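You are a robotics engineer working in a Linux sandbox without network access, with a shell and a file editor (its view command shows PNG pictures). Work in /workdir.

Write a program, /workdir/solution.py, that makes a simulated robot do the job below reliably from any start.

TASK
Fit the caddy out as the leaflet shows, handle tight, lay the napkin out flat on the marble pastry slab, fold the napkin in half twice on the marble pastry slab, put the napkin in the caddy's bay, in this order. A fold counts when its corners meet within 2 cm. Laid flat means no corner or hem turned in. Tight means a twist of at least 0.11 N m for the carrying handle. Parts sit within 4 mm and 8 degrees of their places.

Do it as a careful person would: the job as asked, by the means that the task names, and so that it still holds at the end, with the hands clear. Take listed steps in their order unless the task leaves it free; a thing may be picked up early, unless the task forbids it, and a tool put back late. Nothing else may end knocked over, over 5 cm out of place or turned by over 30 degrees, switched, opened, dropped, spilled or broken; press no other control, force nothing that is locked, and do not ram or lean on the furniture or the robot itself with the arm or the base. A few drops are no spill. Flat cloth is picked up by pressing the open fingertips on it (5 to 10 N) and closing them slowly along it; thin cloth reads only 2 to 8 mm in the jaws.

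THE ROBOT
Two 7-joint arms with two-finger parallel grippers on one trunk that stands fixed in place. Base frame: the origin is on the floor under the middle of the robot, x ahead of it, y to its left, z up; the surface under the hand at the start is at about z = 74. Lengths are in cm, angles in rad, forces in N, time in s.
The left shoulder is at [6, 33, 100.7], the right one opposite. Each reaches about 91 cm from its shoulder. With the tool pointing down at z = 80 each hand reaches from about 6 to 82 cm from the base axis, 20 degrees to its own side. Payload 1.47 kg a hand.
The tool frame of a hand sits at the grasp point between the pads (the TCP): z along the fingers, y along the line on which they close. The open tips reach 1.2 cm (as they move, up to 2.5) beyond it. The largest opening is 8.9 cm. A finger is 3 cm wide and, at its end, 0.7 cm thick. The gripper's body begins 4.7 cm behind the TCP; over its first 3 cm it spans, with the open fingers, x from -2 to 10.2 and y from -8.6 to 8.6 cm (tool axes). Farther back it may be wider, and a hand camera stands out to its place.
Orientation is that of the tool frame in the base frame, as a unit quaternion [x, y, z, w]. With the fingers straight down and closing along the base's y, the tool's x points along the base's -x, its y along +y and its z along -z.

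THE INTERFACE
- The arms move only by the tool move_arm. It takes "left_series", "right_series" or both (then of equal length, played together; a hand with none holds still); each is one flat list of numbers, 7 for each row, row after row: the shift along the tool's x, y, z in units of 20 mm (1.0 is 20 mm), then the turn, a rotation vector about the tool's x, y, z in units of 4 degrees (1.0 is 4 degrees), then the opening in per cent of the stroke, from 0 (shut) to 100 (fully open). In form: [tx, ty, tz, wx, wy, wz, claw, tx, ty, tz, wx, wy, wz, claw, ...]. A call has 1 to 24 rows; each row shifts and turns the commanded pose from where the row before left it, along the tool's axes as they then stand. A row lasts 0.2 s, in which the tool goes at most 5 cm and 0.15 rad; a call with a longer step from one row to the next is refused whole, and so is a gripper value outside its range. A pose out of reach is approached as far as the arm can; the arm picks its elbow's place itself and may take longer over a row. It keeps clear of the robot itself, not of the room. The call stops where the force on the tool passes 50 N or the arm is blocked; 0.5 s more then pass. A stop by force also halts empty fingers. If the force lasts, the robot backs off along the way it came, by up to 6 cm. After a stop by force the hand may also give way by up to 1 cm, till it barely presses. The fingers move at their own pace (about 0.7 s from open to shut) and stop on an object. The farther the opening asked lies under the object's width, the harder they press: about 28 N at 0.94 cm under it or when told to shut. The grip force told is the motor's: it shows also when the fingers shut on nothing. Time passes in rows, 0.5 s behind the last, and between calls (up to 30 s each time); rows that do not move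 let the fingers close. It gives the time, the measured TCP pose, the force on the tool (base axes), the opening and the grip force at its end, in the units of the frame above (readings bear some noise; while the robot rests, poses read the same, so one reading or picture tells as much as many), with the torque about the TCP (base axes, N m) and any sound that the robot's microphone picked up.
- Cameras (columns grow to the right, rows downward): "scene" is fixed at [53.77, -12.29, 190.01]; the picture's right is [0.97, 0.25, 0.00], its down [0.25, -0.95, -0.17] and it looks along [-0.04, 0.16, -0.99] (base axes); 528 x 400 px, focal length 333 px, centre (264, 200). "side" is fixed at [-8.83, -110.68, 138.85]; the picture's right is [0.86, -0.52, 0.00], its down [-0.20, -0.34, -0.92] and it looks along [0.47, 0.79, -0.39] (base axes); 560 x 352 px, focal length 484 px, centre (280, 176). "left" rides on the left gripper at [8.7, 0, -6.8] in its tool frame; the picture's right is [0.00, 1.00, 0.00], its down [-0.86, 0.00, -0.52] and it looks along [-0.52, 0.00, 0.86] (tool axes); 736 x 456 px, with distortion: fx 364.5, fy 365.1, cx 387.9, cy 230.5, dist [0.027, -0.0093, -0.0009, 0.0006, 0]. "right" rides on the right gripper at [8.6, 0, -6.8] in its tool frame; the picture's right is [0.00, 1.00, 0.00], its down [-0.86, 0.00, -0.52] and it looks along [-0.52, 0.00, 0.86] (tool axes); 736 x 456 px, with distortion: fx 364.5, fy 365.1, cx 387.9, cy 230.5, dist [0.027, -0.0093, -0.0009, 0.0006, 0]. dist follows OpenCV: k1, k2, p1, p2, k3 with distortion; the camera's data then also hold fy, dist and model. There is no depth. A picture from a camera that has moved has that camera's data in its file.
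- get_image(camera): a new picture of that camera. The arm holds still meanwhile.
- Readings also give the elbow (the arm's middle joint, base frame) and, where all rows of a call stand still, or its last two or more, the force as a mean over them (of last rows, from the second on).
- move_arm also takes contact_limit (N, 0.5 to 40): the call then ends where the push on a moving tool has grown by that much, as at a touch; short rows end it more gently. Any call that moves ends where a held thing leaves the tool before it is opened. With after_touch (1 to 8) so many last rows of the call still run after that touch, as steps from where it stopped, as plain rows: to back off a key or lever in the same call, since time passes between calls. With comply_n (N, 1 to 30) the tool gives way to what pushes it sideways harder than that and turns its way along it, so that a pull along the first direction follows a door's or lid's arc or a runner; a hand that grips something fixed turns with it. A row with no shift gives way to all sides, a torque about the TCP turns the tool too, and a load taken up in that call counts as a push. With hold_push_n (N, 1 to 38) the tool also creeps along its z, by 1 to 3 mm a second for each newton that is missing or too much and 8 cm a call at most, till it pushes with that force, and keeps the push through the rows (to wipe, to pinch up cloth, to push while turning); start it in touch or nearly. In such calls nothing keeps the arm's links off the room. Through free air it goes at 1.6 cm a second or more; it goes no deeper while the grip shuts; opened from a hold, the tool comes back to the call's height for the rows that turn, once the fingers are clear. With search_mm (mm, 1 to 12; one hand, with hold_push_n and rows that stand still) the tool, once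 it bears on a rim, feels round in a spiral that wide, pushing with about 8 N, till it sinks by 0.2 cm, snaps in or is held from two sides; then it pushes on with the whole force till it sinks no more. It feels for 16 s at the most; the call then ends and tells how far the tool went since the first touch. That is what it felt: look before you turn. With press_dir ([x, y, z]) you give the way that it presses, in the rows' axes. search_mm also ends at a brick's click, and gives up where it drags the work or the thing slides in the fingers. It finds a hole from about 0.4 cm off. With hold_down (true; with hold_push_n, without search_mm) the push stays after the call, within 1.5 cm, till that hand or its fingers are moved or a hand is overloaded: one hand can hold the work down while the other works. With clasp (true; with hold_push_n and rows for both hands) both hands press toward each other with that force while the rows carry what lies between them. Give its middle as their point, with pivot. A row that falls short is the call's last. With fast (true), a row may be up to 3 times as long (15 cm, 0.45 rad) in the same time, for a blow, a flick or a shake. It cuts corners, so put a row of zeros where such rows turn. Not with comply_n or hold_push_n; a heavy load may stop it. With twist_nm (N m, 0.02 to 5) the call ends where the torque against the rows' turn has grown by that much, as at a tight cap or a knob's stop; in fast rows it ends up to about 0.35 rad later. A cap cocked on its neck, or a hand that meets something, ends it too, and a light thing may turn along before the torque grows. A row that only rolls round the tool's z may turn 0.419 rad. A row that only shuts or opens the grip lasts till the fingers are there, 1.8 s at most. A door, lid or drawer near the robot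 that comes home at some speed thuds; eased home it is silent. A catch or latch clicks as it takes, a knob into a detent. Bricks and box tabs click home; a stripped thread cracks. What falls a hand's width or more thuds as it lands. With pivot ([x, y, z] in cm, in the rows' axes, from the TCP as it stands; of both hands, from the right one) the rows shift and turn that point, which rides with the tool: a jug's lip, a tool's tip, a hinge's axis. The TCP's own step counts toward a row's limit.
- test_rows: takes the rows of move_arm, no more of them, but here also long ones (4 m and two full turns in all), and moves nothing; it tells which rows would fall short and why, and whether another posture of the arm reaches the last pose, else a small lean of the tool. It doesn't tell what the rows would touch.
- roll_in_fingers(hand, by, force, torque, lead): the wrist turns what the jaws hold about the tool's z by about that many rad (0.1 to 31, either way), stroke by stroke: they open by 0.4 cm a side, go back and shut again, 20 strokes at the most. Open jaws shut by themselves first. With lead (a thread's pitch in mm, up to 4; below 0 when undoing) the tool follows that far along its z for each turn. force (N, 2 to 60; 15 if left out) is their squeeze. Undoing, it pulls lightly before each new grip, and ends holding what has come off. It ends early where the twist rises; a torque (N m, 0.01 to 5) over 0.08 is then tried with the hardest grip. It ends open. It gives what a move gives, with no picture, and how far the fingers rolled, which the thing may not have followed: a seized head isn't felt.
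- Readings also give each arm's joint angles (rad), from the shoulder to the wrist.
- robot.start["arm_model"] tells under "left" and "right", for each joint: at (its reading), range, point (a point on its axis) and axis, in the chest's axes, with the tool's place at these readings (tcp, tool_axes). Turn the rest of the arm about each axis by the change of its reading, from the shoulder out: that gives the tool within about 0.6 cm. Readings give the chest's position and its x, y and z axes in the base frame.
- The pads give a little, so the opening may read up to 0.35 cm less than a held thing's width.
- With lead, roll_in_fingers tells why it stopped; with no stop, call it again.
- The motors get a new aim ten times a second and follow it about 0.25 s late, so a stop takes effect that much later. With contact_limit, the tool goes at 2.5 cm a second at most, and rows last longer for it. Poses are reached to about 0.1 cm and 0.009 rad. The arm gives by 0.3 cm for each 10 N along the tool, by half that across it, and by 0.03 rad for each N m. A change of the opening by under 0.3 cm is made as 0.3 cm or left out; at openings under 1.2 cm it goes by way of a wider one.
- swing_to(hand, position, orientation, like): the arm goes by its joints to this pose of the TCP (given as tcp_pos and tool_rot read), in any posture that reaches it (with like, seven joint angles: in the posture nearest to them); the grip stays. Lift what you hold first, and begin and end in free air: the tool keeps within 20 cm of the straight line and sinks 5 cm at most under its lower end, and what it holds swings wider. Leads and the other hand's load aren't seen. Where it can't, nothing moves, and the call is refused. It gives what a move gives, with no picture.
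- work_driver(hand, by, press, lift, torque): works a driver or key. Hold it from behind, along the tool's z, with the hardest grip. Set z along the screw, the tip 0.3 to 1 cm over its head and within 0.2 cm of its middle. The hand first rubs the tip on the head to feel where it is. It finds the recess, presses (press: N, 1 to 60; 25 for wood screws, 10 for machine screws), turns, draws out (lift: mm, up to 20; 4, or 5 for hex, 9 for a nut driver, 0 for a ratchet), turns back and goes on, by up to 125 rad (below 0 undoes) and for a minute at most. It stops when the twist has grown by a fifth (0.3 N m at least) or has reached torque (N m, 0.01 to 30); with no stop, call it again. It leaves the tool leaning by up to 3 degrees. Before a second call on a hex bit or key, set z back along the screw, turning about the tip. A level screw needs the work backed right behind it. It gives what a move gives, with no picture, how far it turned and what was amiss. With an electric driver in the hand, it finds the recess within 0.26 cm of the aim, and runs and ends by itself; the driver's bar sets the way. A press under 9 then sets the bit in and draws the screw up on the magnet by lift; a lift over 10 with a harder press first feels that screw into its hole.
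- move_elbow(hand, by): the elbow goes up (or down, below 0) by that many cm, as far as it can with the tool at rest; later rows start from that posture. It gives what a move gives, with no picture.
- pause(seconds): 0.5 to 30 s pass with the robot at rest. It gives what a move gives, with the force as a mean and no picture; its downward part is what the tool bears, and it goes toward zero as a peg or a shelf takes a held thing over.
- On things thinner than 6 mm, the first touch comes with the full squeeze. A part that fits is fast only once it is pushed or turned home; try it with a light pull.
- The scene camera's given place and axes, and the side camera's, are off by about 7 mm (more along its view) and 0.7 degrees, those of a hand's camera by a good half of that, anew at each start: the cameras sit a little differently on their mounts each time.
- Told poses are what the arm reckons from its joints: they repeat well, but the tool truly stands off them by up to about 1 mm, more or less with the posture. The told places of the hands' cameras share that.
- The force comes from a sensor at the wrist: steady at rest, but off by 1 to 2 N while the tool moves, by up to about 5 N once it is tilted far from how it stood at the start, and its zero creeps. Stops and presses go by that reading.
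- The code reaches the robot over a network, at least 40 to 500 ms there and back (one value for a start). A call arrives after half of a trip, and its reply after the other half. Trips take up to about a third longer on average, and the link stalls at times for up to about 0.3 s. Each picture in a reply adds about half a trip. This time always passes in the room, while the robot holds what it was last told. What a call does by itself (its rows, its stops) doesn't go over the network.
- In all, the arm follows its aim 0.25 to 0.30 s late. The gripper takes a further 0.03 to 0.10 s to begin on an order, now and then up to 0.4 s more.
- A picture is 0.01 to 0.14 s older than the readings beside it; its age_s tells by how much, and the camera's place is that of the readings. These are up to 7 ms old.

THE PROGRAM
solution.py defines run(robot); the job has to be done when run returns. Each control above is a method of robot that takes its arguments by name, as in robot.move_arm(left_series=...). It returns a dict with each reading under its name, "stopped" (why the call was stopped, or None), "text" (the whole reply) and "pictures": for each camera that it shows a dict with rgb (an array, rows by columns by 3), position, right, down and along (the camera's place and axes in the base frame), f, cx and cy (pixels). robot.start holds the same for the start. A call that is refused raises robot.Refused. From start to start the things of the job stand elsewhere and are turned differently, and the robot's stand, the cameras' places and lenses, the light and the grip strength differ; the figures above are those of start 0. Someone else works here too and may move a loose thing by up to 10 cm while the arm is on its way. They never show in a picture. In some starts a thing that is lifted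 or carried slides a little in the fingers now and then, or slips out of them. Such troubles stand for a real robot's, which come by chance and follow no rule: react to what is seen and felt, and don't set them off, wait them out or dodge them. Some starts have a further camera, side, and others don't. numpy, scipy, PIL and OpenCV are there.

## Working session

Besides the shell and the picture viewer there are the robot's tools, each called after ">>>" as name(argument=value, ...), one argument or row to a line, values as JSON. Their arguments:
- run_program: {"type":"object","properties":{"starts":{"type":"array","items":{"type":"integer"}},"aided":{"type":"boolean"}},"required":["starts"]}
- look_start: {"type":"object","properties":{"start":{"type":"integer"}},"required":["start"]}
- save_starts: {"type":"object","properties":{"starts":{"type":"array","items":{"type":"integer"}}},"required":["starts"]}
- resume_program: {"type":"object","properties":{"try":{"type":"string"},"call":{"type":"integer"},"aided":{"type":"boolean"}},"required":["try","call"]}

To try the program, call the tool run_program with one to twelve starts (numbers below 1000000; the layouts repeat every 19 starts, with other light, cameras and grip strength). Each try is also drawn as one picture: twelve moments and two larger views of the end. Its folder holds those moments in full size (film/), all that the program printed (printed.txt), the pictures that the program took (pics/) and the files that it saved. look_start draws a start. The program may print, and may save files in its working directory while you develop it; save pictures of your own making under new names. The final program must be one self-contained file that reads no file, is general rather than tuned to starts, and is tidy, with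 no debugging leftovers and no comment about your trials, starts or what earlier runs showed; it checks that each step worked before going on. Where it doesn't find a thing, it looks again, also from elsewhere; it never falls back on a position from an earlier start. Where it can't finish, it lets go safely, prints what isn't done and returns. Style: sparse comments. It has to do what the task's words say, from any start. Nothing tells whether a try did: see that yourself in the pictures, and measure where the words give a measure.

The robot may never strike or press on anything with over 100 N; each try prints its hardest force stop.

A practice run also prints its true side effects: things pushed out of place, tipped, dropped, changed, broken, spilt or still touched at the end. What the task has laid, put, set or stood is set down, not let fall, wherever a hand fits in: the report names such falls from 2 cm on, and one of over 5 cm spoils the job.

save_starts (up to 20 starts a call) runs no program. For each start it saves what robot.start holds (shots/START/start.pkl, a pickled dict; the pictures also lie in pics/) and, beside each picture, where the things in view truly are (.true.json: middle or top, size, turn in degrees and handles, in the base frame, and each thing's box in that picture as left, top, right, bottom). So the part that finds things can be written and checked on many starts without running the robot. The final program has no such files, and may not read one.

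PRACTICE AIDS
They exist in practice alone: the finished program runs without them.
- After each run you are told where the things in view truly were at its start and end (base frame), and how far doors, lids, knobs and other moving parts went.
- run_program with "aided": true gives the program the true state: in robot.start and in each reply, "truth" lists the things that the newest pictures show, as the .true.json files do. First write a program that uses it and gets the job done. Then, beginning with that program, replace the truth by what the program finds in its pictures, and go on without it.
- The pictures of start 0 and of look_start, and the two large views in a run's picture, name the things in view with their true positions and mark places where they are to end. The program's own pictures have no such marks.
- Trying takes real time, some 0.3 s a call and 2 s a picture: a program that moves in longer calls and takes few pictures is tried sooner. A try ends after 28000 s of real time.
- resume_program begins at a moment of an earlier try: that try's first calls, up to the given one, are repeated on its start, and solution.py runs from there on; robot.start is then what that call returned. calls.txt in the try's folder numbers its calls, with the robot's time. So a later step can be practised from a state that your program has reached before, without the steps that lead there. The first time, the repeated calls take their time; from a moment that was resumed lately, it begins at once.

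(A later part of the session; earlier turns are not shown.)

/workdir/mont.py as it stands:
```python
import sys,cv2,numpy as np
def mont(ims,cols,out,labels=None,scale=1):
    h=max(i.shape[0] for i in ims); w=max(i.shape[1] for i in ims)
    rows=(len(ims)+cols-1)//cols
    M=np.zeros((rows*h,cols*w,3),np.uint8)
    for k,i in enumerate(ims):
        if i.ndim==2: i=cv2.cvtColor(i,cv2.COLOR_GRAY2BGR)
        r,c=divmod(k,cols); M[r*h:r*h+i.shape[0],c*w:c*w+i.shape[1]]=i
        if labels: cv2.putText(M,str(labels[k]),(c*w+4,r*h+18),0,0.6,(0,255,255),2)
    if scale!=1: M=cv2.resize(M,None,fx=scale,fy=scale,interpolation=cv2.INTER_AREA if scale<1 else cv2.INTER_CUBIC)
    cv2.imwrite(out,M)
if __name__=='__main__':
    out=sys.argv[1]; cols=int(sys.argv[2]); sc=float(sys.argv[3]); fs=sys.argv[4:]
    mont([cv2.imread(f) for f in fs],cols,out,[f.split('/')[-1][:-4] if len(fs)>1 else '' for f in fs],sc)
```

```bash
cd /workdir; cat src/cloth_do_044.py
```

```text
# ---------------------------------------------------------------- handling the napkin

PINCH, LOOSE = 45.0, 25.0
INSET, HEM_DEPTH, FRONT = 2.2, 0.4, 2.0
RIDGE_LEANS = np.linspace(-0.36, 0.36, 7)
CRUMPLED, FLAT, HALVED, QUARTERED, STOWED = range(5)


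class Hold:
    """A way to take the napkin by an edge, with one hand or with two that stand `span` apart.

    Its frame lies between the shut fingertips, with x outward over the edge. The cloth is then drawn along x
    (sense 1) or against it (sense -1, which turns it over). With a tilt the outer finger scoops the edge up.
    """

    def __init__(self, kind, edge, out, depth, span=0.0, sense=1, tilt=0.0, opening=PINCH, layers=1):
        self.kind, self.frame = kind, Rect(edge - depth * out, bearing(out))
        self.points = np.array([(0, span / 2), (0, -span / 2)] if span else [(0, 0)], float)
        self.depth, self.sense, self.tilt, self.opening = depth, sense, tilt, opening
        self.thinnest = 0.06 if layers == 1 else 0.28

    def spreading(self, outline, needs):
        """Notes the outline that the lay should give, and the pairs of places that the next step will need."""
        self.outline = np.multiply(outline, (self.sense, 1.0))
        self.needs = [np.multiply(pairs, (self.sense, 1.0)) for pairs in needs]
        self.hang = abs(self.outline[:, 0]).max()
        return self


def sheet(aside=0.0):
    return Rect((FRONT - SIDE / 2, aside), 0, (SIDE, SIDE)).corners()


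def by_tip(place, out, depth, sense):
    end = FRONT - SIDE * math.sqrt(2)
    return Hold("tip", place, out, depth, sense=sense).spreading(
        [(FRONT, 0), (end + 15, 12), (end, 0), (end + 15, -12)],
        [[[(end + 3, 0), (end + 13, 10 * side)] for side in (-1, 1)]])


def by_hem(hem, depth, sense):
    whole, span = hem.length > SIDE - 3.5, min(hem.length, SIDE) - 2 * INSET
    hold = Hold("hem" if whole else "part", hem.ends.mean(0), -hem.inward, depth, span, sense)
    if whole:
        a, b, c, d = Rect((FRONT - SIDE / 2, 0), 0, [SIDE - 2 * INSET] * 2).corners()
        return hold.spreading(sheet(), [[(a, b), (c, d)], [(b, c), (d, a)]])
    side = 1 if hem.corner[1] > hem.corner[0] else -1
    near = side * (span / 2 + INSET)
    return hold.spreading(sheet(near - side * SIDE / 2), [[[(FRONT - INSET, near), (FRONT - SIDE + INSET, near)]]])


def edges_of(shape):
    corners = shape.corners()
    return [Hem(start, end) for start, end in zip(corners, np.roll(corners, -1, 0))]


def ways_to_spread(cloth, depth):
    """Holds that may open the napkin further, each with its worth."""
    hems = [(20 + 5 * sum(hem.corner) if hem.length > SIDE - 3.5 else 0.55 * hem.length - 1 + 3 * sum(hem.corner), hem)
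            for hem in cloth.hems if hem.length > 13]
    if cloth.area > 0.85 * SIDE ** 2:
        for hem in edges_of(cloth.shape):
            gaps = np.linalg.norm(cloth.outline[:, None] - np.linspace(*hem.ends, 7), axis=-1).min(0)
            hems.append((31 - 3 * (gaps[0] + gaps[-1]) - 2 * gaps[1:-1].max(), hem))
    for sense in (1, -1):
        for worth, hem in hems:
            yield worth, by_hem(hem, HEM_DEPTH + depth / 3, sense)
        for likeness, place, out in cloth.tips():
            yield 5 * likeness + 0.3 * (norm(place - cloth.centre) - 20), by_tip(place, out, 2.0 + depth, sense)


class Napkin:
    """Lays the napkin out, folds it twice and stows it; a look after each move tells how far it has come.

    A path is a list of (frame of the hold, height of the fingertips, key); the hands' leans are chosen at whole keys.
    """

    def __init__(self, rig, room, slab, caddy):
        self.rig, self.room, self.slab, self.caddy = rig, room, slab, caddy
        self.table = Rect(slab.centre + (4, 4), slab.angle, slab.size + 8)
        self.bay = Rect(caddy.world(BAY_CENTRE), caddy.angle, BAY)
        self.centre, self.spine = slab.centre + (10, 0), None
        self.stage, self.idle, self.widest = CRUMPLED, 0, 0.0
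        self.chance, self.eases = np.random.default_rng(0), {}

    def floor(self, xy):
        return self.rig.table + (CADDY_TOP - BAY_DEPTH) * (self.caddy.margin(xy) > 0)

    def look(self):
        rig, slab = self.rig, self.slab
        height = 52 if self.stage < HALVED else 40
        for spot in (self.centre, slab.centre, self.bay.centre, slab.centre + (20, 0), slab.centre + (20, 30)):
            hand, other = HANDS[::1 if spot[1] > 8 else -1]
            self.room.park(other)
            views, aim, cloth = [], spot, None
            while len(views) < 3 and (cloth is None or len(cloth.cut)):
                out = ray(rig.outward(hand, aim))
                views.append(self.room.view(hand, aim + 4 * out, height, -4 * out))
                try:
                    cloth = Cloth(views, spot, self.floor(spot) + (0.2, 0.5, 0.8, 0.8)[self.stage], slab)
                except Failed:
                    break
                spot = self.centre = cloth.centre
                aim = (spot + cloth.cut.mean(0)) / 2 if len(cloth.cut) else spot
            if hand == "left":
                self.room.park(hand)
            if cloth:
                return cloth
        raise Failed("the napkin was not found")

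    # -------- planning

    def grips(self, hold, hands, frame, z):
        """Fingertips, heading and wrist angle of each hand when the hold stands at `frame`."""
        grips = {}
        for hand, (point, side) in hands.items():
            before, tips = hold.frame.world(point), at(frame.world(point), z)
            start, spin = hold.frame.angle + side, wrap(frame.angle - hold.frame.angle)
            outward = self.rig.outward(hand, before)
            wrist = wrap(start - outward) + spin - wrap(self.rig.outward(hand, tips) - outward)
            grips[hand] = tips, start + spin, wrist
        return grips

    def posture(self, hold, hands, frame, z):
        """The room left and the hands' axes. On the table the fingers lean only along the edge."""
        taking, height = frame is hold.frame, z - self.floor(frame.centre)

        def leans(hand, tips, heading):
            ways = np.outer(RIDGE_LEANS, ray(heading)) - taking * hold.tilt * ray(frame.angle)
            if not taking:
                most = 0.2 + 0.07 * min(height, 15)
                ways = np.concatenate([ways, np.outer(np.linspace(0.1, most, 6), ray(self.rig.outward(hand, tips)))])
            return np.stack([np.linalg.norm(ways, axis=1), np.arctan2(ways[:, 1], ways[:, 0])], 1)

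        front = finger_shape(hold.opening / 100 * STROKE * (1 + bool(hold.tilt)) if taking else 1.5)
        return self.room.postures(self.grips(hold, hands, frame, z), leans, front, 5.0 if height < 5 else 0.5)

    def shares(self, hold):
        """The ways to share out a hold among the hands as (room left, hands), best first."""
        ways = [dict(zip(hands, zip(hold.points, sides))) for hands in itertools.permutations(HANDS, len(hold.points))
                for sides in itertools.product((np.pi / 2, -np.pi / 2), repeat=len(hands))]
        ways = [(self.posture(hold, hands, hold.frame, self.floor(hold.frame.centre))[0], hands) for hands in ways]
        return sorted(ways, key=lambda way: -way[0])

    def ease(self, first, second):
        """How well the hands can take hold at two places."""
        key = frozenset(map(tuple, np.round([first, second])))
        if key not in self.eases:
            hold = Hold("", (first + second) / 2, across(unit(first - second)), 0, norm(first - second))
            self.eases[key] = self.shares(hold)[0][0] - 2.5 * unit(first - second)[0] ** 2
        return self.eases[key]

    def lays(self, hold):
        """Paths that hang the napkin up and draw it out on the slab, each with its merit."""
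        area, least, ample = (self.slab, 1.3, 1.0) if hold.kind == "hem" else (self.table, 0.0, 3.5)
        middle, back = hold.outline.mean(0), np.array([-hold.sense, 0])
        rim = np.concatenate(np.linspace(hold.outline, np.roll(hold.outline, 1, 0), 4, False))
        passed = np.concatenate([rim, rim + 2.5 * back])
        places = self.slab.centre + lattice(*[np.arange(-14.5, 14.6, 1.0)] * 2)
        for angle in self.slab.angle + np.radians(np.arange(0, 360, 90 if hold.kind == "hem" else 15)):
            turned, spin = Rect((0, 0), angle), abs(wrap(angle - hold.frame.angle))
            if spin > 1.9:
                continue
            centres = places - turned.world(middle)
            swept = at(centres[:, None] + turned.world(passed), self.rig.table)
            room = np.min([area.margin(centres[:, None] + turned.world(hold.outline)).min(1) - least,
                           self.table.margin(centres[:, None] + turned.world(hold.points + (hold.hang + 5) * back)).min(1) - 2,
                           self.room.distance(swept).min(1) - 0.1, -self.caddy.margin(swept).max(1) - 1.5], 0)
            merit = (np.sqrt(np.clip(room, 0, ample)) - 0.2 * spin
                     - 0.1 * np.linalg.norm(places - self.rig.shoulder["left"][:2], axis=1))
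            merit[room < 0] = -np.inf
            for _ in range(10 if hold.kind == "hem" else 4):
                best = np.argmax(merit)
                if merit[best] > -np.inf:
                    goal = Rect(centres[best], angle)
                    ease = max(min(self.ease(*goal.world(pair)) for pair in pairs) for pairs in hold.needs)
                    yield 6 + merit[best] + max(ease, -5), self.drawn_out(hold, goal)
                merit[np.linalg.norm(places - places[best], axis=1) < 0.9 + 0.6 * ample] = -np.inf

    def drawn_out(self, hold, goal):
        run, top, source = hold.hang + 5, hold.hang + 2, self.floor(hold.frame.centre)
        over = source > self.rig.table
        spin = wrap(goal.angle - hold.frame.angle)
        shift = goal.world((-hold.sense * run, 0)) - hold.frame.centre
        path = [(Rect(hold.frame.centre + ramp(t, 0.4 * over, 1) * shift, hold.frame.angle + ramp(t, 0.33, 1) * spin),
                 source + (self.rig.table + top + 4 * over - source) * ramp(t, 0, 0.6 - 0.2 * over), t)
                for t in np.linspace(0, 1, 11)[1:]]
        slope = np.array([(0, 3.2), (3, 4.2), (hold.hang - 4, hold.hang - 3), (run, top)]).T
        return path + [(Rect(goal.world((-hold.sense * left, 0)), goal.angle), self.rig.table + np.interp(left, *slope),
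                        2 - left / run) for left in np.linspace(run, 0, math.ceil(run / 3) + 1)[1:]]

    def arc(self, hold, run):
        """The path that carries an edge over and lays it on the opposite one."""
        path = []
        for t in np.linspace(0, 1, 13)[1:]:
            height = 12.5 * (0.7 * (1 - abs(2 * t - 1)) + 0.3 * abs(math.sin(np.pi * t)) ** 0.7)
            height = height if t <= 0.5 else 2.5 + 0.8 * height
            path.append((Rect(hold.frame.world((-t * run, 0)), hold.frame.angle), self.rig.table + height, 2 * t))
        return path

    def into_bay(self, hold):
        """Paths that let the hanging packet trail over the caddy's side wall and down into the bay."""
        source, floor = self.floor(hold.frame.centre), self.floor(self.bay.centre)
        lift = [(Rect(hold.frame.world((-back, 0)), hold.frame.angle), source + height, key)
                for back, height, key in ((2, 7, 1), (7, 14, 1.4), (12, 17, 1.7))]
        for angle, cruise in itertools.product(self.bay.angle + np.array([0, np.pi]), (23, 33)):
            start, spin = lift[-1][0].centre, wrap(angle - hold.frame.angle)
            end = self.bay.centre - 16 * ray(angle)
            flight = [(Rect(start + t * (end - start), hold.frame.angle + t * spin), self.rig.table + cruise, 2 + t)
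                      for t in np.linspace(0, 1, 9)]
            lowest = np.array([at(frame.world([(0, -8), (0, 0), (0, 8)]), z - 16) for frame, z, _ in flight])
            descent = [(Rect(self.bay.centre + ahead * ray(angle), angle), floor + height, key) for ahead, height, key in
                       ((-16, 18, 4), (-13, 16.2, 4.3), (-8, 14.5, 4.6), (-3, 12, 5), (2, 8, 5.5), (6.5, 2.5, 6))]
            if self.room.distance(lowest).min() > 2.0:
                yield -0.1 * (cruise - 23) - 0.3 * abs(spin), lift + flight + descent

    def route(self, hold, hands, path, least):
        """The room left on a path, and the hands' poses along it from the pinch on."""
        path = [(hold.frame, self.floor(hold.frame.centre), 0)] + path
        postures = []
        for frame, z, _ in [point for point in path if abs(point[2] - round(point[2])) < 1e-6][::-1]:
            postures.insert(0, self.posture(hold, hands, frame, z))
            if postures[0][0] <= least:
                return least, None
        stations, score = [{} for _ in path], min(posture[0] for posture in postures)
        for hand in hands:
            swings = np.array([split(posture[1][hand])[0] for posture in postures])
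            for station, (frame, z, key) in zip(stations, path):
                tips, heading, _ = self.grips(hold, hands, frame, z)[hand]
                axes = turn([np.interp(key, range(len(swings)), column) for column in swings.T]) @ tool(heading)
                station[hand] = tips - TIP * axes[:, 2], axes
            positions, axes = (np.array(column) for column in zip(*[station[hand] for station in stations]))
            score = min(score, self.room.margins(hand, positions, axes, finger_shape(0)).min() + 0.5)
        return score, stations

    def leaving(self, station, way, ahead, up, grip):
        return {hand: (*self.rig.in_reach(hand, position + at(ahead * way, up), axes), grip)
                for hand, (position, axes, *_) in station.items()}

    def doable(self, stations, way):
        rig = self.rig
        order = sorted(HANDS[::-1], key=lambda hand: hand in stations[0])
        before = [{hand: rig.in_reach(hand, stations[0][hand][0] + 9 * UP, stations[0][hand][1])
                   if hand in stations[0] else rig.parked(hand)} for hand in order]
        after = [self.leaving(stations[-1], way, 3, 4, None), {"left": rig.parked("left")}]
        return rig.possible(before + stations + after)

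    def choose(self, options, paths, test=True):
        """The best of the (worth, hold) options that can be done, as (merit, hold, path, stations)."""
        best = (-np.inf,)
        for worth, hold in sorted(options, key=lambda option: -option[0]):
            shares = self.shares(hold) if worth + 3 * AMPLE + 2 > best[0] else [(0, None)]
            for merit, path in sorted(paths(hold) if shares[0][0] > 0 else [], key=lambda option: -option[0]):
                for bound, hands in shares:
                    least = max((best[0] + 0.1 - worth - merit) / 2, 0)
                    score, stations = self.route(hold, hands, path, least) if bound > least else (least, None)
                    if score > least and (not test or self.doable(stations, hold.sense * ray(path[-1][0].angle))):
                        best = worth + merit + 2 * score, hold, path, stations
        return best

    # -------- moving

    def hover(self, station, opening):
        for hand in sorted(HANDS[::-1], key=lambda hand: hand in station):
            if hand in station:
                self.room.reach(hand, (station[hand][0] + 3 * UP, station[hand][1]), opening)
            else:
                self.room.park(hand)

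    def pinch(self, hold, station):
        """Presses the open fingertips on the cloth and closes them slowly."""
        rig = self.rig
        self.hover(station, hold.opening)
        rig.move([{hand: (position + 0.4 * UP, axes) for hand, (position, axes) in station.items()}],
                 step=1.0, contact_limit=4)
        for grips in ([hold.opening] * 4, [*np.linspace(hold.opening, 0, 7), 0, 0]):
            with suppress(Slipped):
                rig.play({hand: [[0] * 6 + [grip] for grip in grips] for hand in station}, hold_push_n=7)

    def scoop(self, hold, station):
        """Pins the cloth with the inner finger while the outer one sweeps the edge up against it."""
        rig, floor = self.rig, self.floor(hold.frame.centre)

        def pose(hand, grip, height):
            position, axes = station[hand]
            width = max(grip / 100 * STROKE, 0.3)
            out = axes[:, 1] * np.sign(axes[:2, 1] @ ray(hold.frame.angle))
            heel = tip_length(width) * axes[2, 2] + (width / 2 + 0.7) * out[2] - FINGER * abs(axes[2, 0])
            return at(position + (TIP - tip_length(width)) * axes[:, 2] + width / 2 * out, floor + height - heel), axes

        self.hover({hand: pose(hand, hold.opening, 0) for hand in station}, hold.opening)
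        sink, forces = 0.27 if hold.tilt < 0.3 else 0.1, []
        for height in (0.4, -sink):
            rig.move([{hand: pose(hand, hold.opening, height) for hand in station} | {"rows": 2}])
            rig.call("pause", seconds=0.5)
            forces.append({hand: rig.force(hand)[2] for hand in station})
        grips, rows = [*np.linspace(hold.opening, 0, 11)[1:], 0, 0], {}
        for hand, (_, axes) in station.items():
            height = np.clip(0.03 * (forces[1][hand] - forces[0][hand]) - sink, -0.21, 0.21) - sink
            positions = [pose(hand, hold.opening, -sink)[0]] + [pose(hand, grip, height)[0] for grip in grips]
            rows[hand] = [[*(shift @ axes / 2), 0, 0, 0, grip] for shift, grip in zip(np.diff(positions, axis=0), grips)]
        with suppress(Slipped):
            rig.play(rows)
        log(rig, 'scoop', [forces[1][h] - forces[0][h] for h in station], [rig.force(h)[2] - forces[0][h] for h in station])

    def holding(self, hold, hands):
        log(self.rig, 'widths', [self.rig.width(h) for h in hands])
        return all(self.rig.width(hand) > hold.thinnest for hand in hands)

    def glide(self, stations, step):
        """Moves on through the stations, also after a slip."""
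        try:
            self.rig.move(stations, step)
        except Slipped:
            gaps = [sum(norm(pose[0] - self.rig.pose(hand)[0]) for hand, pose in station.items()) for station in stations]
            self.glide(stations[int(np.argmin(gaps)):], step)

    def let_go(self, way):
        """Opens the fingers a little above the surface and draws them off, so that the edge falls flat."""
        rig = self.rig
        station = {hand: rig.pose(hand) for hand in HANDS if rig.grip[hand] < 5}
        station = {hand: (at(position, max(position[2], self.floor(position) + TIP + 2)), axes)
                   for hand, (position, axes) in station.items()}
        if station:
            self.glide([station], 2)
            with suppress(Slipped):
                rig.move([{hand: (None, None, LOOSE) for hand in station} | {"rows": 3}])
            rig.move([self.leaving(station, way, 3, 4, LOOSE)], step=2)

    def put_down(self):
        """Lowers what is still held until the fingers bear, and lets go."""
        rig = self.rig
        for hand in HANDS:
            position = rig.pose(hand)[0]
            if rig.grip[hand] < 5 and rig.width(hand) > 0.06:
                with suppress(Halted):
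                    rig.go(hand, (at(position, self.floor(position) + TIP + 3),), step=0.5, contact_limit=4)
        self.let_go(np.zeros(2))

    def carry(self, hold, path, stations):
        (self.scoop if hold.tilt else self.pinch)(hold, stations[0])
        hands, way, step = list(stations[0]), ray(hold.frame.angle), 3.0 if hold.tilt else 4.5
        trial = 3 + (hold.kind == "stow")
        if self.holding(hold, hands):
            self.glide(stations[1:trial], step)
            if self.holding(hold, hands):
                hung = next(i for i, (_, _, key) in enumerate(path, 2) if key > (3.99 if hold.kind == "stow" else 0.99))
                self.glide(stations[trial:hung], step)
                if hold.sense > 0 or not hold.tilt:
                    self.rig.call("pause", seconds=1.0)
                self.glide(stations[hung:], 2.0 if hold.kind == "stow" else step)
                self.holding(hold, hands)
                way = hold.sense * ray(path[-1][0].angle)
                self.centre = path[-1][0].centre - {"fold": 6, "stow": 6, "tip": 20}.get(hold.kind, 14) * way
                self.spine = way if hold.kind == "stow" else -way
            else:
                self.glide([{hand: (position + 2.5 * UP, axes) for hand, (position, axes) in station.items()}
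                            for station in stations[trial - 2::-1]], step)
        self.let_go(way)

    def attempt(self, options, paths):
        """Does the best of the options; tells whether there was one."""
        t = time.process_time()
        plan = self.choose(options, paths)[1:]
        log_plan(self, plan, options, t)
        if plan:
            try:
                self.carry(*plan)
            except Halted as halt:
                log(self.rig, 'HALT', halt)
                self.put_down()
        return bool(plan)

    # -------- the steps

    def spread(self, cloth):
        packet = cloth.area < 0.6 * SIDE ** 2 and max(cloth.flaws) < 2.5
        stuck = packet or self.idle % 4 == 3 and cloth.area < 0.85 * SIDE ** 2
        options = [(worth + min(self.idle, 4) * self.chance.normal(), hold)
                   for worth, hold in ways_to_spread(cloth, self.idle % 3 * 0.8) if not stuck or hold.kind == "tip"]
        if not self.attempt(options, self.lays):
            outs = [ray(angle) for angle in np.arange(0, 2 * np.pi, 0.7)]
            self.attempt([(0, by_tip(cloth.outline[np.argmax(cloth.outline @ out)], out, 3.0, 1)) for out in outs], self.lays)

    def fold(self, cloth):
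        options = []
        for edge in edges_of(cloth.shape):
            hold = Hold("fold", edge.ends.mean(0), -edge.inward, 2.4, edge.length - 5.4, -1, 0.03, 35)
            options.append((3 * edge.inward @ -ray(self.slab.angle), hold))
        return self.attempt(options, lambda hold: [(0, self.arc(hold, self.length(cloth, hold) - 4.7))])

    @staticmethod
    def length(cloth, hold):
        return cloth.shape.size[np.argmax(abs(cloth.shape.axes @ ray(hold.frame.angle)))]

    def fold_again(self, cloth):
        options = []
        for edge in sorted(edges_of(cloth.shape), key=lambda edge: edge.length)[:2]:
            prospect = self.choose([(0, self.by_spine(cloth.shape.centre, -edge.inward))], self.into_bay, False)[0]
            place = edge.ends.mean(0) + 0.8 * (0, 1, -1)[self.idle % 3] * edge.way
            options.append((max(prospect, -10), Hold("fold", place, -edge.inward, 3.3, 0, -1, 0.03, layers=2)))
        return self.attempt(options, lambda hold: [(0, self.arc(hold, self.length(cloth, hold) - 7.6))])

    @staticmethod
    def by_spine(middle, out):
        return Hold("stow", middle, out, 1.6, tilt=0.55, opening=38, layers=2)

    def stow(self, cloth):
        edge = min(edges_of(cloth.shape), key=lambda edge: edge.inward @ self.spine)
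        return self.attempt([(0, self.by_spine(edge.ends.mean(0), -edge.inward))], self.into_bay)

    def shows(self, stage, cloth):
        """Whether the napkin lies as it should at a stage."""
        place, margin = (self.bay, -0.3) if stage == STOWED else (self.slab, 0.3)
        if len(cloth.cut) or place.margin(cloth.outline).min() < margin:
            return False
        if stage == FLAT:
            return cloth.sides.min() > SIDE - 1.6 and max(cloth.flaws) < 1.3
        size = (SIDE / 2, SIDE if stage == HALVED else SIDE / 2)
        return abs(np.sort(cloth.shape.size) - size).max() < 1.2 and max(cloth.flaws) < 1.5

    def do(self):
        for _ in range(MOVES):
            cloth = self.look()
            stage = next((stage for stage in (self.stage + 1, self.stage, FLAT) if stage and self.shows(stage, cloth)), CRUMPLED)
            gained = stage != self.stage or cloth.area > self.widest + 30
            self.widest = cloth.area if stage != self.stage else max(self.widest, cloth.area)
            self.stage, self.idle = stage, 0 if gained else self.idle + 1
            log(self.rig, 'STAGE', stage, self.idle)
            if stage == STOWED:
                return
            step = (None, self.fold, self.fold_again, self.stow)[stage]
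            if not (step and self.idle < 4 and step(cloth)):
                self.stage = CRUMPLED
                self.spread(cloth)
        raise Failed("the napkin is not " + ("laid flat", "folded", "folded a second time", "in the bay")[self.stage])


MOVES = 16
```

```bash
cd /workdir; cat src/cloth_see.py; cat sm.py
```

```text
# ---------------------------------------------------------------- seeing the napkin

SIDE = 33.0
PITCH = SIDE / 8
STRIPE = 0.75
CHECK = PITCH - STRIPE


def disc(radius):
    size = 2 * int(round(radius)) + 1
    return cv2.getStructuringElement(cv2.MORPH_ELLIPSE, (size, size))


def largest(mask):
    labels, _ = ndimage.label(mask)
    return ndimage.binary_fill_holes(labels == 1 + np.argmax(np.bincount(labels.ravel())[1:]))


class Hem:
    """A straight stretch of the napkin's own edge, with the cloth on its left."""

    def __init__(self, start, end):
        self.ends, self.length, self.way = np.array([start, end]), norm(end - start), unit(end - start)
        self.inward = across(self.way)
        self.checks, self.corner = [], [0.0, 0.0]


def edges_of(shape):
    corners = shape.corners()
    return [Hem(start, end) for start, end in zip(corners, np.roll(corners, -1, 0))]


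class Cloth:
    """The napkin as pictures from above show it: outline, whole checks and hems."""

    def __init__(self, views, centre, z, slab):
        self.grid = grid = Grid(centre, 42, 0.125, z)
        self.rgb, self.seen = np.zeros(grid.shape + (3,), np.uint8), np.zeros(grid.shape, bool)
        for view in views:
            seen = view.sees(grid.points)
            self.rgb[seen], self.seen = view.sample(view.rgb, grid.points)[seen], self.seen | seen
        self.tone = greenness(self.rgb)
        sure = self.seen & (self.tone > 0.25)
        if sure.sum() * grid.step ** 2 < 30:
            raise Failed("the napkin is not in view")
        green = (self.seen & (self.tone > 0.33 * np.median(self.tone[sure]))).astype(np.uint8)
        green = cv2.morphologyEx(green, cv2.MORPH_OPEN, disc(1))
        self.mask = self._with_border(largest(cv2.morphologyEx(green, cv2.MORPH_CLOSE, disc(1.1 / grid.step))), slab)
        self.green = (green > 0) & self.mask
        self.area = self.mask.sum() * grid.step ** 2
        self.centre = grid.xy[self.mask].mean(0)
        self.cut = grid.xy[ndimage.binary_dilation(self.mask, iterations=8) & ~self.seen]
        contour = max(cv2.findContours(self.mask.astype(np.uint8), cv2.RETR_EXTERNAL,
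                                       cv2.CHAIN_APPROX_NONE)[0], key=len)
        self.outline = grid.place(contour[:, 0, ::-1])
        if cv2.contourArea(self.outline.astype(np.float32), oriented=True) < 0:
            self.outline = self.outline[::-1]
        self.checks = self._whole_checks()
        self.hems = self._hems()

    def _with_border(self, mask, slab):
        """Adds the pale stripes along the edge, which are yellower than the marble beside them."""
        logs = np.log(cv2.GaussianBlur(self.rgb.astype(np.float32), (0, 0), 1.0) + 4)
        tint, away = logs[..., 1] - logs[..., 2], ndimage.distance_transform_edt(~mask) * self.grid.step
        marble = self.seen & (slab.margin(self.grid.xy) > 0.5)
        ring = (marble & (away > 1.3) & (away < 3)).astype(np.float32)
        beside = cv2.GaussianBlur(tint * ring, (0, 0), 12) / (cv2.GaussianBlur(ring, (0, 0), 12) + 1e-6)
        pale = marble & (away < 1.1) & (tint > beside + 0.065)
        return largest(mask | cv2.morphologyEx((mask | pale).astype(np.uint8), cv2.MORPH_OPEN, disc(2)))

    @cached_property
    def shape(self):
        """The rectangle that fits the outline best."""
        centre, size, angle = cv2.minAreaRect(self.outline.astype(np.float32))
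        rect = Rect(centre, math.radians(angle), size)
        for _ in range(3):
            local = rect.local(self.outline)
            axis = np.argmin(rect.size / 2 - abs(local), 1)
            sides = [local[(axis == i) & (sign * local[:, i] > 0)] for i in (0, 1) for sign in (-1, 1)]
            if min(map(len, sides)) < 10:
                break
            spread = np.concatenate([(side - side.mean(0)) @ (1, 1j) * (1j if i < 2 else 1) for i, side in enumerate(sides)])
            low, high = np.reshape([np.median(side[:, i // 2]) for i, side in enumerate(sides)], (2, 2)).T
            rect = Rect(rect.world((low + high) / 2), rect.angle + np.angle((spread ** 2).sum()) / 2, high - low)
        return rect

    @cached_property
    def corners(self):
        """Where the straight lines along the outline's four sides cross."""
        lines = []
        for edge in edges_of(self.shape):
            along, inward = ((self.outline - edge.ends.mean(0)) @ way for way in (edge.way, edge.inward))
            weight, line = 1.0 * ((abs(along) < edge.length / 2 - 1.5) & (inward < 4)), np.zeros(2)
            for _ in range(8 * (weight.sum() > 10)):
                line = np.polyfit(along, inward, 1, w=weight / np.hypot(1, (inward - np.polyval(line, along)) / 0.25))
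            normal = edge.inward - line[0] * edge.way
            lines.append((*normal, normal @ edge.ends.mean(0) + line[1]))
        lines = np.array(lines)
        return np.array([np.linalg.lstsq(pair[:, :2], pair[:, 2], rcond=None)[0] for pair in np.stack([np.roll(lines, 1, 0), lines], 1)])

    @cached_property
    def edges(self):
        return [Hem(start, end) for start, end in zip(self.corners, np.roll(self.corners, -1, 0))]

    @cached_property
    def dents(self):
        """Where the outline falls short of a whole napkin's, as (depth, place on the outline, way out)."""
        dents = []
        for index, edge in enumerate(self.edges):
            before, after = self.edges[index - 1], self.edges[index - 3]
            out = -unit(edge.inward + before.inward)
            near = self.outline[np.argmin(np.linalg.norm(self.outline - edge.ends[0], axis=1))]
            gap = norm(near - edge.ends[0])
            dents.append((gap, near, out if gap < 1.5 else unit(out + unit(edge.ends[0] - near))))
            along, inward = ((self.outline - edge.ends[0]) @ way for way in (edge.way, edge.inward))
            for share in (0.27, 0.73):
                notch = inward * ((inward < 8) & (abs(along - share * edge.length) < 0.23 * edge.length)
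                                  & (np.minimum(along, edge.length - along) > 2 + 1.5 * inward))
                short = SIDE - before.length - share * (after.length - before.length)
                place = self.outline[np.argmax(notch)] if notch.max() > short else edge.ends[0] + share * edge.length * edge.way
                dents.append((max(notch.max(), short), place, -edge.inward))
        return dents

    def covers(self, xy):
        return self.grid.read(self.mask, xy) > 0.5

    def _whole_checks(self):
        checks = []
        labels, _ = ndimage.label(self.green)
        for index, box in enumerate(ndimage.find_objects(labels), 1):
            xy = self.grid.xy[box][labels[box] == index]
            area = len(xy) * self.grid.step ** 2
            if not 0.72 * CHECK ** 2 < area < 1.3 * CHECK ** 2:
                continue
            centre = xy.mean(0)
            angle = (np.angle(np.sum(((xy - centre) @ [1, 1j]) ** 4)) + np.pi) / 4
            local = (xy - centre) @ np.array([ray(angle), across(ray(angle))]).T
            sides = np.ptp(local, axis=0)
            if area > 0.86 * sides.prod() and np.all(abs(sides - CHECK) < 0.65):
                checks.append((centre, angle))
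        return checks

    def _hems(self):
        hems = []
        probe = np.array([(out, side) for out in (1.5, 2.2, 2.9) for side in (-1.1, 0, 1.1)])
        for (centre, angle), quarter in itertools.product(self.checks, range(4)):
            out = ray(angle + quarter * np.pi / 2)
            edge = centre + out * CHECK / 2
            beyond = edge + probe @ np.array([out, across(out)])
            if self.covers(beyond).any() or self.grid.read(self.seen, beyond).min() < 0.5:
                continue
            found = Hem(*self._follow(self.outline[np.argmin(np.linalg.norm(self.outline - edge, axis=1))], across(out)))
            if abs(found.way @ out) > 0.13 or not -0.5 < (edge - found.ends[0]) @ found.inward < STRIPE + 0.5:
                continue
            for hem in hems:
                if np.linalg.norm(hem.ends - found.ends, axis=1).max() < 2.5:
                    break
            else:
                hems.append(hem := found)
            hem.checks.append(centre)
        for hem, other, end in itertools.product(hems, hems, (0, 1)):
            if abs(other.way @ hem.way) < 0.25 and norm(other.ends[1 - end] - hem.ends[end]) < 2.6:
                reach = (other.ends[0] - hem.ends[0]) @ other.inward / (hem.way @ other.inward)
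                gap = np.linalg.norm(self.outline - hem.ends[0] - reach * hem.way, axis=1).min()
                hem.corner[end] = 1.0 if gap < 0.55 else 0.5
        return [hem for hem in hems if len(hem.checks) > 1 or any(hem.corner)]

    def tips(self):
        """Jutting points of the outline as (likeness to a true corner, place, way out), best first."""
        steps = np.linalg.norm(np.diff(self.outline, axis=0, append=self.outline[:1]), axis=1)
        run = np.cumsum(steps) - steps

        def outline_at(offset):
            return np.stack([np.interp(run + offset, run, xy, period=steps.sum()) for xy in self.outline.T], -1)

        arms = [(outline_at(5.0 * side) - outline_at(0.5 * side)) @ [1, 1j] for side in (-1, 1)]
        bend = np.angle(-arms[1] / arms[0])
        slope = np.gradient(cv2.GaussianBlur(self.tone, (0, 0), 1.0))
        slope = (slope[0] + 1j * slope[1]) * ndimage.binary_erosion(self.mask, iterations=6)
        weave = slope ** 4 / (abs(slope) ** 2 + 1e-9)
        tips = []
        for i in np.flatnonzero((bend > 0.6) & (bend == ndimage.maximum_filter1d(bend, 41, mode="wrap"))):
            out = np.angle(-sum(arm[i] / abs(arm[i]) for arm in arms))
            near = np.linalg.norm(self.grid.xy - self.outline[i], axis=-1) < 8.0
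            grain = weave[near].sum() / (abs(weave[near]).sum() + 1e-9)
            square = np.mean([np.real(grain * np.conj(arm[i] / abs(arm[i])) ** 4) for arm in arms])
            tips.append((square - 0.6 * abs(bend[i] - np.pi / 2), self.outline[i], ray(out)))
        return sorted(tips, key=lambda tip: -tip[0])

    def _follow(self, point, way):
        """The ends of the straight run of the outline through a point."""
        count = len(self.outline)
        middle = int(np.argmin(np.linalg.norm(self.outline - point, axis=1)))
        ring = np.roll(self.outline, count // 2 - middle, axis=0)
        for tolerance in (0.7, 0.9, 1.0):
            off = np.flatnonzero(abs((ring - point) @ across(way)) > tolerance)
            first = off[off < count // 2].max(initial=-1) + 1
            run = ring[first:off[off > count // 2].min(initial=count)]
            along = (run - point) @ way
            core = run[(along > along.min() + 0.8) & (along < along.max() - 0.8)]
            if len(core) > 20:
                point, fitted = core.mean(0), np.linalg.svd(core - core.mean(0), full_matrices=False)[2][0]
                way = fitted * np.sign(fitted @ way)
        along, off = (run - point) @ way, (run - point) @ across(way)
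        ends = []
        for limit, sign in ((along.min(), 1), (along.max(), -1)):
            near = abs(along - limit - 2.0 * sign) < 1.0
            ends.append(point + limit * way + (np.median(off[near]) if near.any() else 0) * across(way))
        return ends
import sys,glob,re,ast
run=sys.argv[1]
V={(2.4,4.0):'A',(3.7,3.4):'B',(3.4,4.0):'C',(4.3,4.0):'D',(2.6,3.4):'E',(5.6,4.0):'U'}
for d in sorted(glob.glob(f'runs/{run}_start*'),key=lambda d:int(d.split('start')[1])):
    if len(sys.argv)>2 and d.split('start')[1] not in sys.argv[2:]: continue
    cur=''; on=False
    for l in open(d+'/log.txt'):
        m=re.match(r'\[(\d+)/(\d+)\] (.*)',l)
        if not m: continue
        t=m.group(3)
        if t.startswith('LOOK'):
            on=True; op=re.search(r'open (\S+)',t); ar=re.search(r'area (\S+)',t)[1]; op=op[1] if op else ar
            dn=ast.literal_eval(re.search(r'dents (\[.*?\])',t)[1])
            cur+=f' #{t.split()[1]}={round(100*float(op))}'+(f'd{max(dn):.1f}' if float(ar)>0.83 else '')
        elif not on: continue
        elif t.startswith('STAGE'):
            if t.split()[1]!='0': cur+=' S'+t.split()[1]
        elif t.startswith('LAY'):
            k=t.split()[1]; tag=ast.literal_eval(re.search(r'tag (\[.*?\])',t)[1]); W=[]
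            cur+=' '+('s'+str(t.count("'left'")+t.count("'right'")) if k=='stroke' else k+('+' if 'sense 1' in t else '-')+(V.get(tuple(tag[:2]),'') if k in('hem','part','fold') else ''))
        elif t.startswith('widths'):
            w=[float(x) for x in t[8:-1].split(',')]
            if min(w)<=0.06: cur+='x%d'%len(W)
            W.append(w)
        elif t.startswith('GAP'): cur+=' G'+t.split()[3][:3]
        elif t.startswith('HALT'): cur+=' HALT'
        elif t.startswith('NO'): cur+=' NOPLAN'
    if cur: print(d.split('start')[1]+':',cur)
```

```bash
cd /workdir; python3 sm.py 060; cat c13.py; cat lv.py
```

```text
26:  #35=28 tip- #36=35 tip-x0 #37=35 tip+x0 #38=36 tip- #39=31 tip- #40=33 tip+ #41=40 tip+ #42=31 tip- #43=33 tip+ #44=33 tip+ #46=34 tip+ #48=31 tip+ #49=32 tip- #50=34 tip+ #51=51 tip+ #52=59 part-D #53=71 part-B #54=86d3.5 s1 s1 s1 s1 s1 s1 s1 #55=85d3.9 s1 s1 s1 s1 s1 #56=84d3.9 hem-C s2 #58=88d3.5 s1 s1 s1 s1 s1 s1 #59=89d3.4 s1 s1 s1 s1 #60=88d3.9 slide+ #61=85d4.2 part-Bx0 #62=84d3.7 s1 s1 s1 s1 s1 s1 s1 s1 s1 #63=89d3.3
37:  #32=29 tip- #33=44 tip+ #34=48 tip- #35=42 tip+x0 #36=42 tip+ #37=39 tip+ #38=35 tip+ #39=35 tip+ #40=29 tip- #41=33 tip+ #42=29 tip+ #43=35 tip+ #44=33 tip- #45=36 tip- #46=43 tip- #47=36 tip+ #48=35 tip- #49=31 tip+ #50=33 tip+ #51=37 tip+ #52=30 part+D #53=48 tip- #54=37 tip+ #55=37 tip+ #56=33 tip- #57=28 tip+ #58=44 tip-x1 #59=45 tip- #60=35 tip- #61=37 tip+ #62=57 tip- #63=40 tip+ #64=33 tip- #65=45 tip- #66=39
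44:  #44=26 tip+ #45=46 tip- #46=31 tip+ #47=39 tip+ #48=39 tip+ #49=41 part-C #50=79 hem+E #52=95d1.4 s1 s1 #53=99d0.7 slide+ #54=93d0.9 fold-C s2 #57=51 S1 G1.5 G2.1 s1 s1 #61=52 S1 G1.7 G3.4 hem-Ux1 #64=45 tip- #65=35 tip+ #66=65 part-B #67=60 hem-C s2 #69=97d1.2 s1 #70=98d0.8 fold-Bx0 s2 #71=97d0.7 fold-Bx0 s2 #72=93d2.1 s1 s1 s1 s1 #73=96d0.8 fold-Bx0 s2 #74=94d1.8 s1 s1 s1 s1 #75=95d1.4 s1 s1 #76=96d0.8 fold-C s2 #78=50 S1 G2.0 G1.9 s1 s1 #81=50 S1 G2.2 G1.7 hem-U s2 #85=89d3.5
58:  #32=26 tip+ #33=50 tip- #34=42 tip- #35=35 tip+ #37=34 tip+ #38=39 tip+ #39=46 tip+x2 #40=24 tip- #41=26 tip+ #42=28 tip+ #43=39 tip+ #44=29 tip- #45=33 tip-x0 #46=32 tip+ #47=41 tip+x2 #49=27 tip- #52=12 NOPLAN NOPLAN #58=8 NOPLAN NOPLAN
62:  #32=30 tip+ #33=32 tip- #34=25 tip+ #35=31 tip- #36=44 tip- #37=38 tip+ #38=35 tip+x0 #39=35 tip+ #40=36 tip+ #41=38 tip+ #42=39 tip- #43=33 tip- #44=33 tip+ #45=43 tip+ #46=33 tip- #47=55 tip- #48=61 part-D #49=51 tip- #50=49 tip+ #51=44 tip+ #53=38 tip+ #55=36 tip- #56=32 tip+ #57=30 tip- #58=28 tip- #59=38 tip- #60=30 tip- #61=34 tip+ #62=28 tip+ #63=35 tip+x2 #64=22
66:  #32=27 tip+ #33=60 part+C #34=68 hem+D #36=89d3.4 s1 s1 s1 s1 #37=91d2.5 slide+ #38=93d1.9 s1 s1 s1 s1 HALT #39=93d1.9 hem-C s2 #42=96d0.8 fold-Bx0 s2 #43=96d0.8 fold-B s2 #47=53 S1 G3.5 G2.6 s1 s1 #52=55 S1 G3.4 G2.6 hem-U s2 #56=58 tip- #57=39 tip-x0 #58=39 tip-x0 #59=40 tip- #60=37 tip-x0 #61=37 tip- #62=32 tip-x0 #63=33 tip- #64=35 tip-x0 #65=34 tip- #66=32 tip- #67=26 tip+ #68=33 tip+ #69=34 tip- #70=42 tip- #71=32 tip- #72=30 tip- #73=32
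67:  #32=27 tip+ #33=47 tip+ #34=56 tip- #35=54 tip+ #36=39 tip- #37=32 tip+ #38=47 tip- #39=44 tip+x0 #40=44 tip- #41=33 tip+ #42=35 tip- #43=47 tip+ #44=55 tip- #45=28 tip-x1 #46=31 tip- #47=34 tip+x1 #48=33 tip- #49=30 tip- #50=39 tip+ #51=44 tip- #52=31 tip-x0 #53=33 tip-x0 #54=32 tip- #55=31 tip- #56=30 tip+ #57=33 tip- #58=46 tip- #59=39 tip+ #60=43 tip+ #61=26 tip+ #62=44 tip+ #63=32 tip+ #64=31 tip- #65=35 tip+ #66=37 tip- #67=43 tip- #69=43
69:  #32=26 tip+ #33=54 tip- #34=55 tip- #35=34 tip+ #36=46 tip+ #37=38 tip- #38=41 tip+ #39=43 tip- #40=51 tip+ #41=38 tip-x0 #42=37 tip+ #43=49 tip+ #44=32 tip+ #45=45 tip+ #46=43 tip+ #47=52 tip+ #48=33 tip+ #49=36 tip+ #50=29 tip+ #51=25 tip- #52=29 tip-x0 #53=29 tip+ #54=34 tip+ #55=46 tip+ #56=23 tip+ #57=27 tip- #58=28 tip+ #59=26 tip- #60=31 tip+ #61=28 tip- #62=31 tip+ #63=24 tip+ #64=40 tip+ #65=36 tip+ #66=27 tip- #67=27
73:  #35=29 tip- #37=34 tip+ #38=43 tip- #39=37 tip+ #40=38 tip- #41=45 tip+ #42=46 tip+ #43=67 tip- #44=39 tip+ #45=52 tip- #46=29 tip- #47=41 tip- #48=34 tip- #49=36 tip+ #51=37 tip- #52=37 tip- #54=48 tip+ #55=44 tip+ #56=53 tip- #57=36 tip+ #58=34 tip- #59=38 tip+ #60=44 tip+ #61=35 tip+ #62=38 tip- #63=37 tip+ #64=35 tip-x0 #65=35 tip- #66=39 tip- #67=39 tip- #68=30 tip+ #69=35
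# raw crops: c13.py RUN COLS start:k ...
from lv import *
ns=lib('core'); globals().update(ns)
run=sys.argv[1]; N=int(sys.argv[2]); ims=[];lab=[]; W=1800//N; H=float(os.environ.get('CROP',21))
for a in sys.argv[3:]:
    s,ks=a.split(':')
    for k in ks.split(','):
        v=load(glob.glob(f'runs/{run}_start{s}/view_{int(k):03d}_*.pkl')[0],ns); n=v.truth['napkin']; q=np.array(n['own_corners'])
        g=Grid(n['centre'],H,2*H/W,74.2); im=np.ascontiguousarray(v.sample(v.rgb,g.points))
        im=top(im)
        for i,p in enumerate(q):
            c=g.cell(p); c=(int(im.shape[1]-1-c[1]),int(im.shape[0]-1-c[0])); cv2.circle(im,c,2,(0,0,255),-1); cv2.putText(im,'%d:%.1f'%(i,p[2]-74),(c[0]-18,c[1]-6),0,0.45,(255,0,0),1)
        ims.append(im[:W,:W]); lab.append(f"{s}#{k} {n['lies_open']} top{n['top_z']-74:.1f}")
mont(ims,N,'/tmp/a.png',lab)
import os,sys,pickle,glob,cv2,numpy as np
sys.path.insert(0,'/workdir/src')
from mont import mont
def load(f,ns,mount=None):
    d=pickle.load(open(f,'rb')); p=d['picture']; p['rgb']=cv2.imdecode(p['rgb'],1)
    m=d['mount'] if mount is None else mount; v=ns['View'](p,*d['args'],mount=m[:6] if d['args'] and m is not None else None,white=d.get('white')); v.truth={o['name']:o for o in d['truth'] or []}; v.time=d['time']; v.file=f; v.table=d['table']
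    return v
def lib(*names):
    ns={}
    for n in names: exec(compile(open(f'/workdir/src/{n}.py').read(),n,'exec'),ns)
    return ns
def top(im): return np.ascontiguousarray(im[::-1,::-1,::-1] if im.ndim==3 else im[::-1,::-1])
def draw_cloth(c,v=None,crop=26,tips=True):
    im=c.rgb.copy(); im[~c.seen]//=2; g=c.grid
    P=lambda xy:tuple(int(round(t)) for t in g.cell(xy)[::-1])
    for p in c.outline: im[P(p)[1],P(p)[0]]=(255,255,0)
    for ce,a in c.checks: cv2.circle(im,P(ce),3,(255,255,255),-1)
    for h in c.hems: cv2.line(im,P(h.ends[0]),P(h.ends[1]),(255,0,255),2); cv2.circle(im,P(h.ends[0]),5,(0,0,255),[1,2,-1][int(2*h.corner[0])]); cv2.circle(im,P(h.ends[1]),5,(0,0,255),[1,2,-1][int(2*h.corner[1])])
    if v is not None and 'napkin' in v.truth:
        for q in v.truth['napkin']['own_corners']: cv2.circle(im,P(q),3,(255,0,0),-1)
    x,y=P(c.centre); n=int(crop/g.step); im=cv2.copyMakeBorder(im,n,n,n,n,0)[y:y+2*n,x:x+2*n]
    im=top(im)
    if tips:
        for sc,p,o in c.tips()[:3]:
            q=P(p); q=(n-(q[0]-x),n-(q[1]-y)); cv2.putText(im,'%.1f'%sc,q,0,0.5,(255,0,0),2); cv2.circle(im,q,2,(255,0,0),-1)
    return im
```

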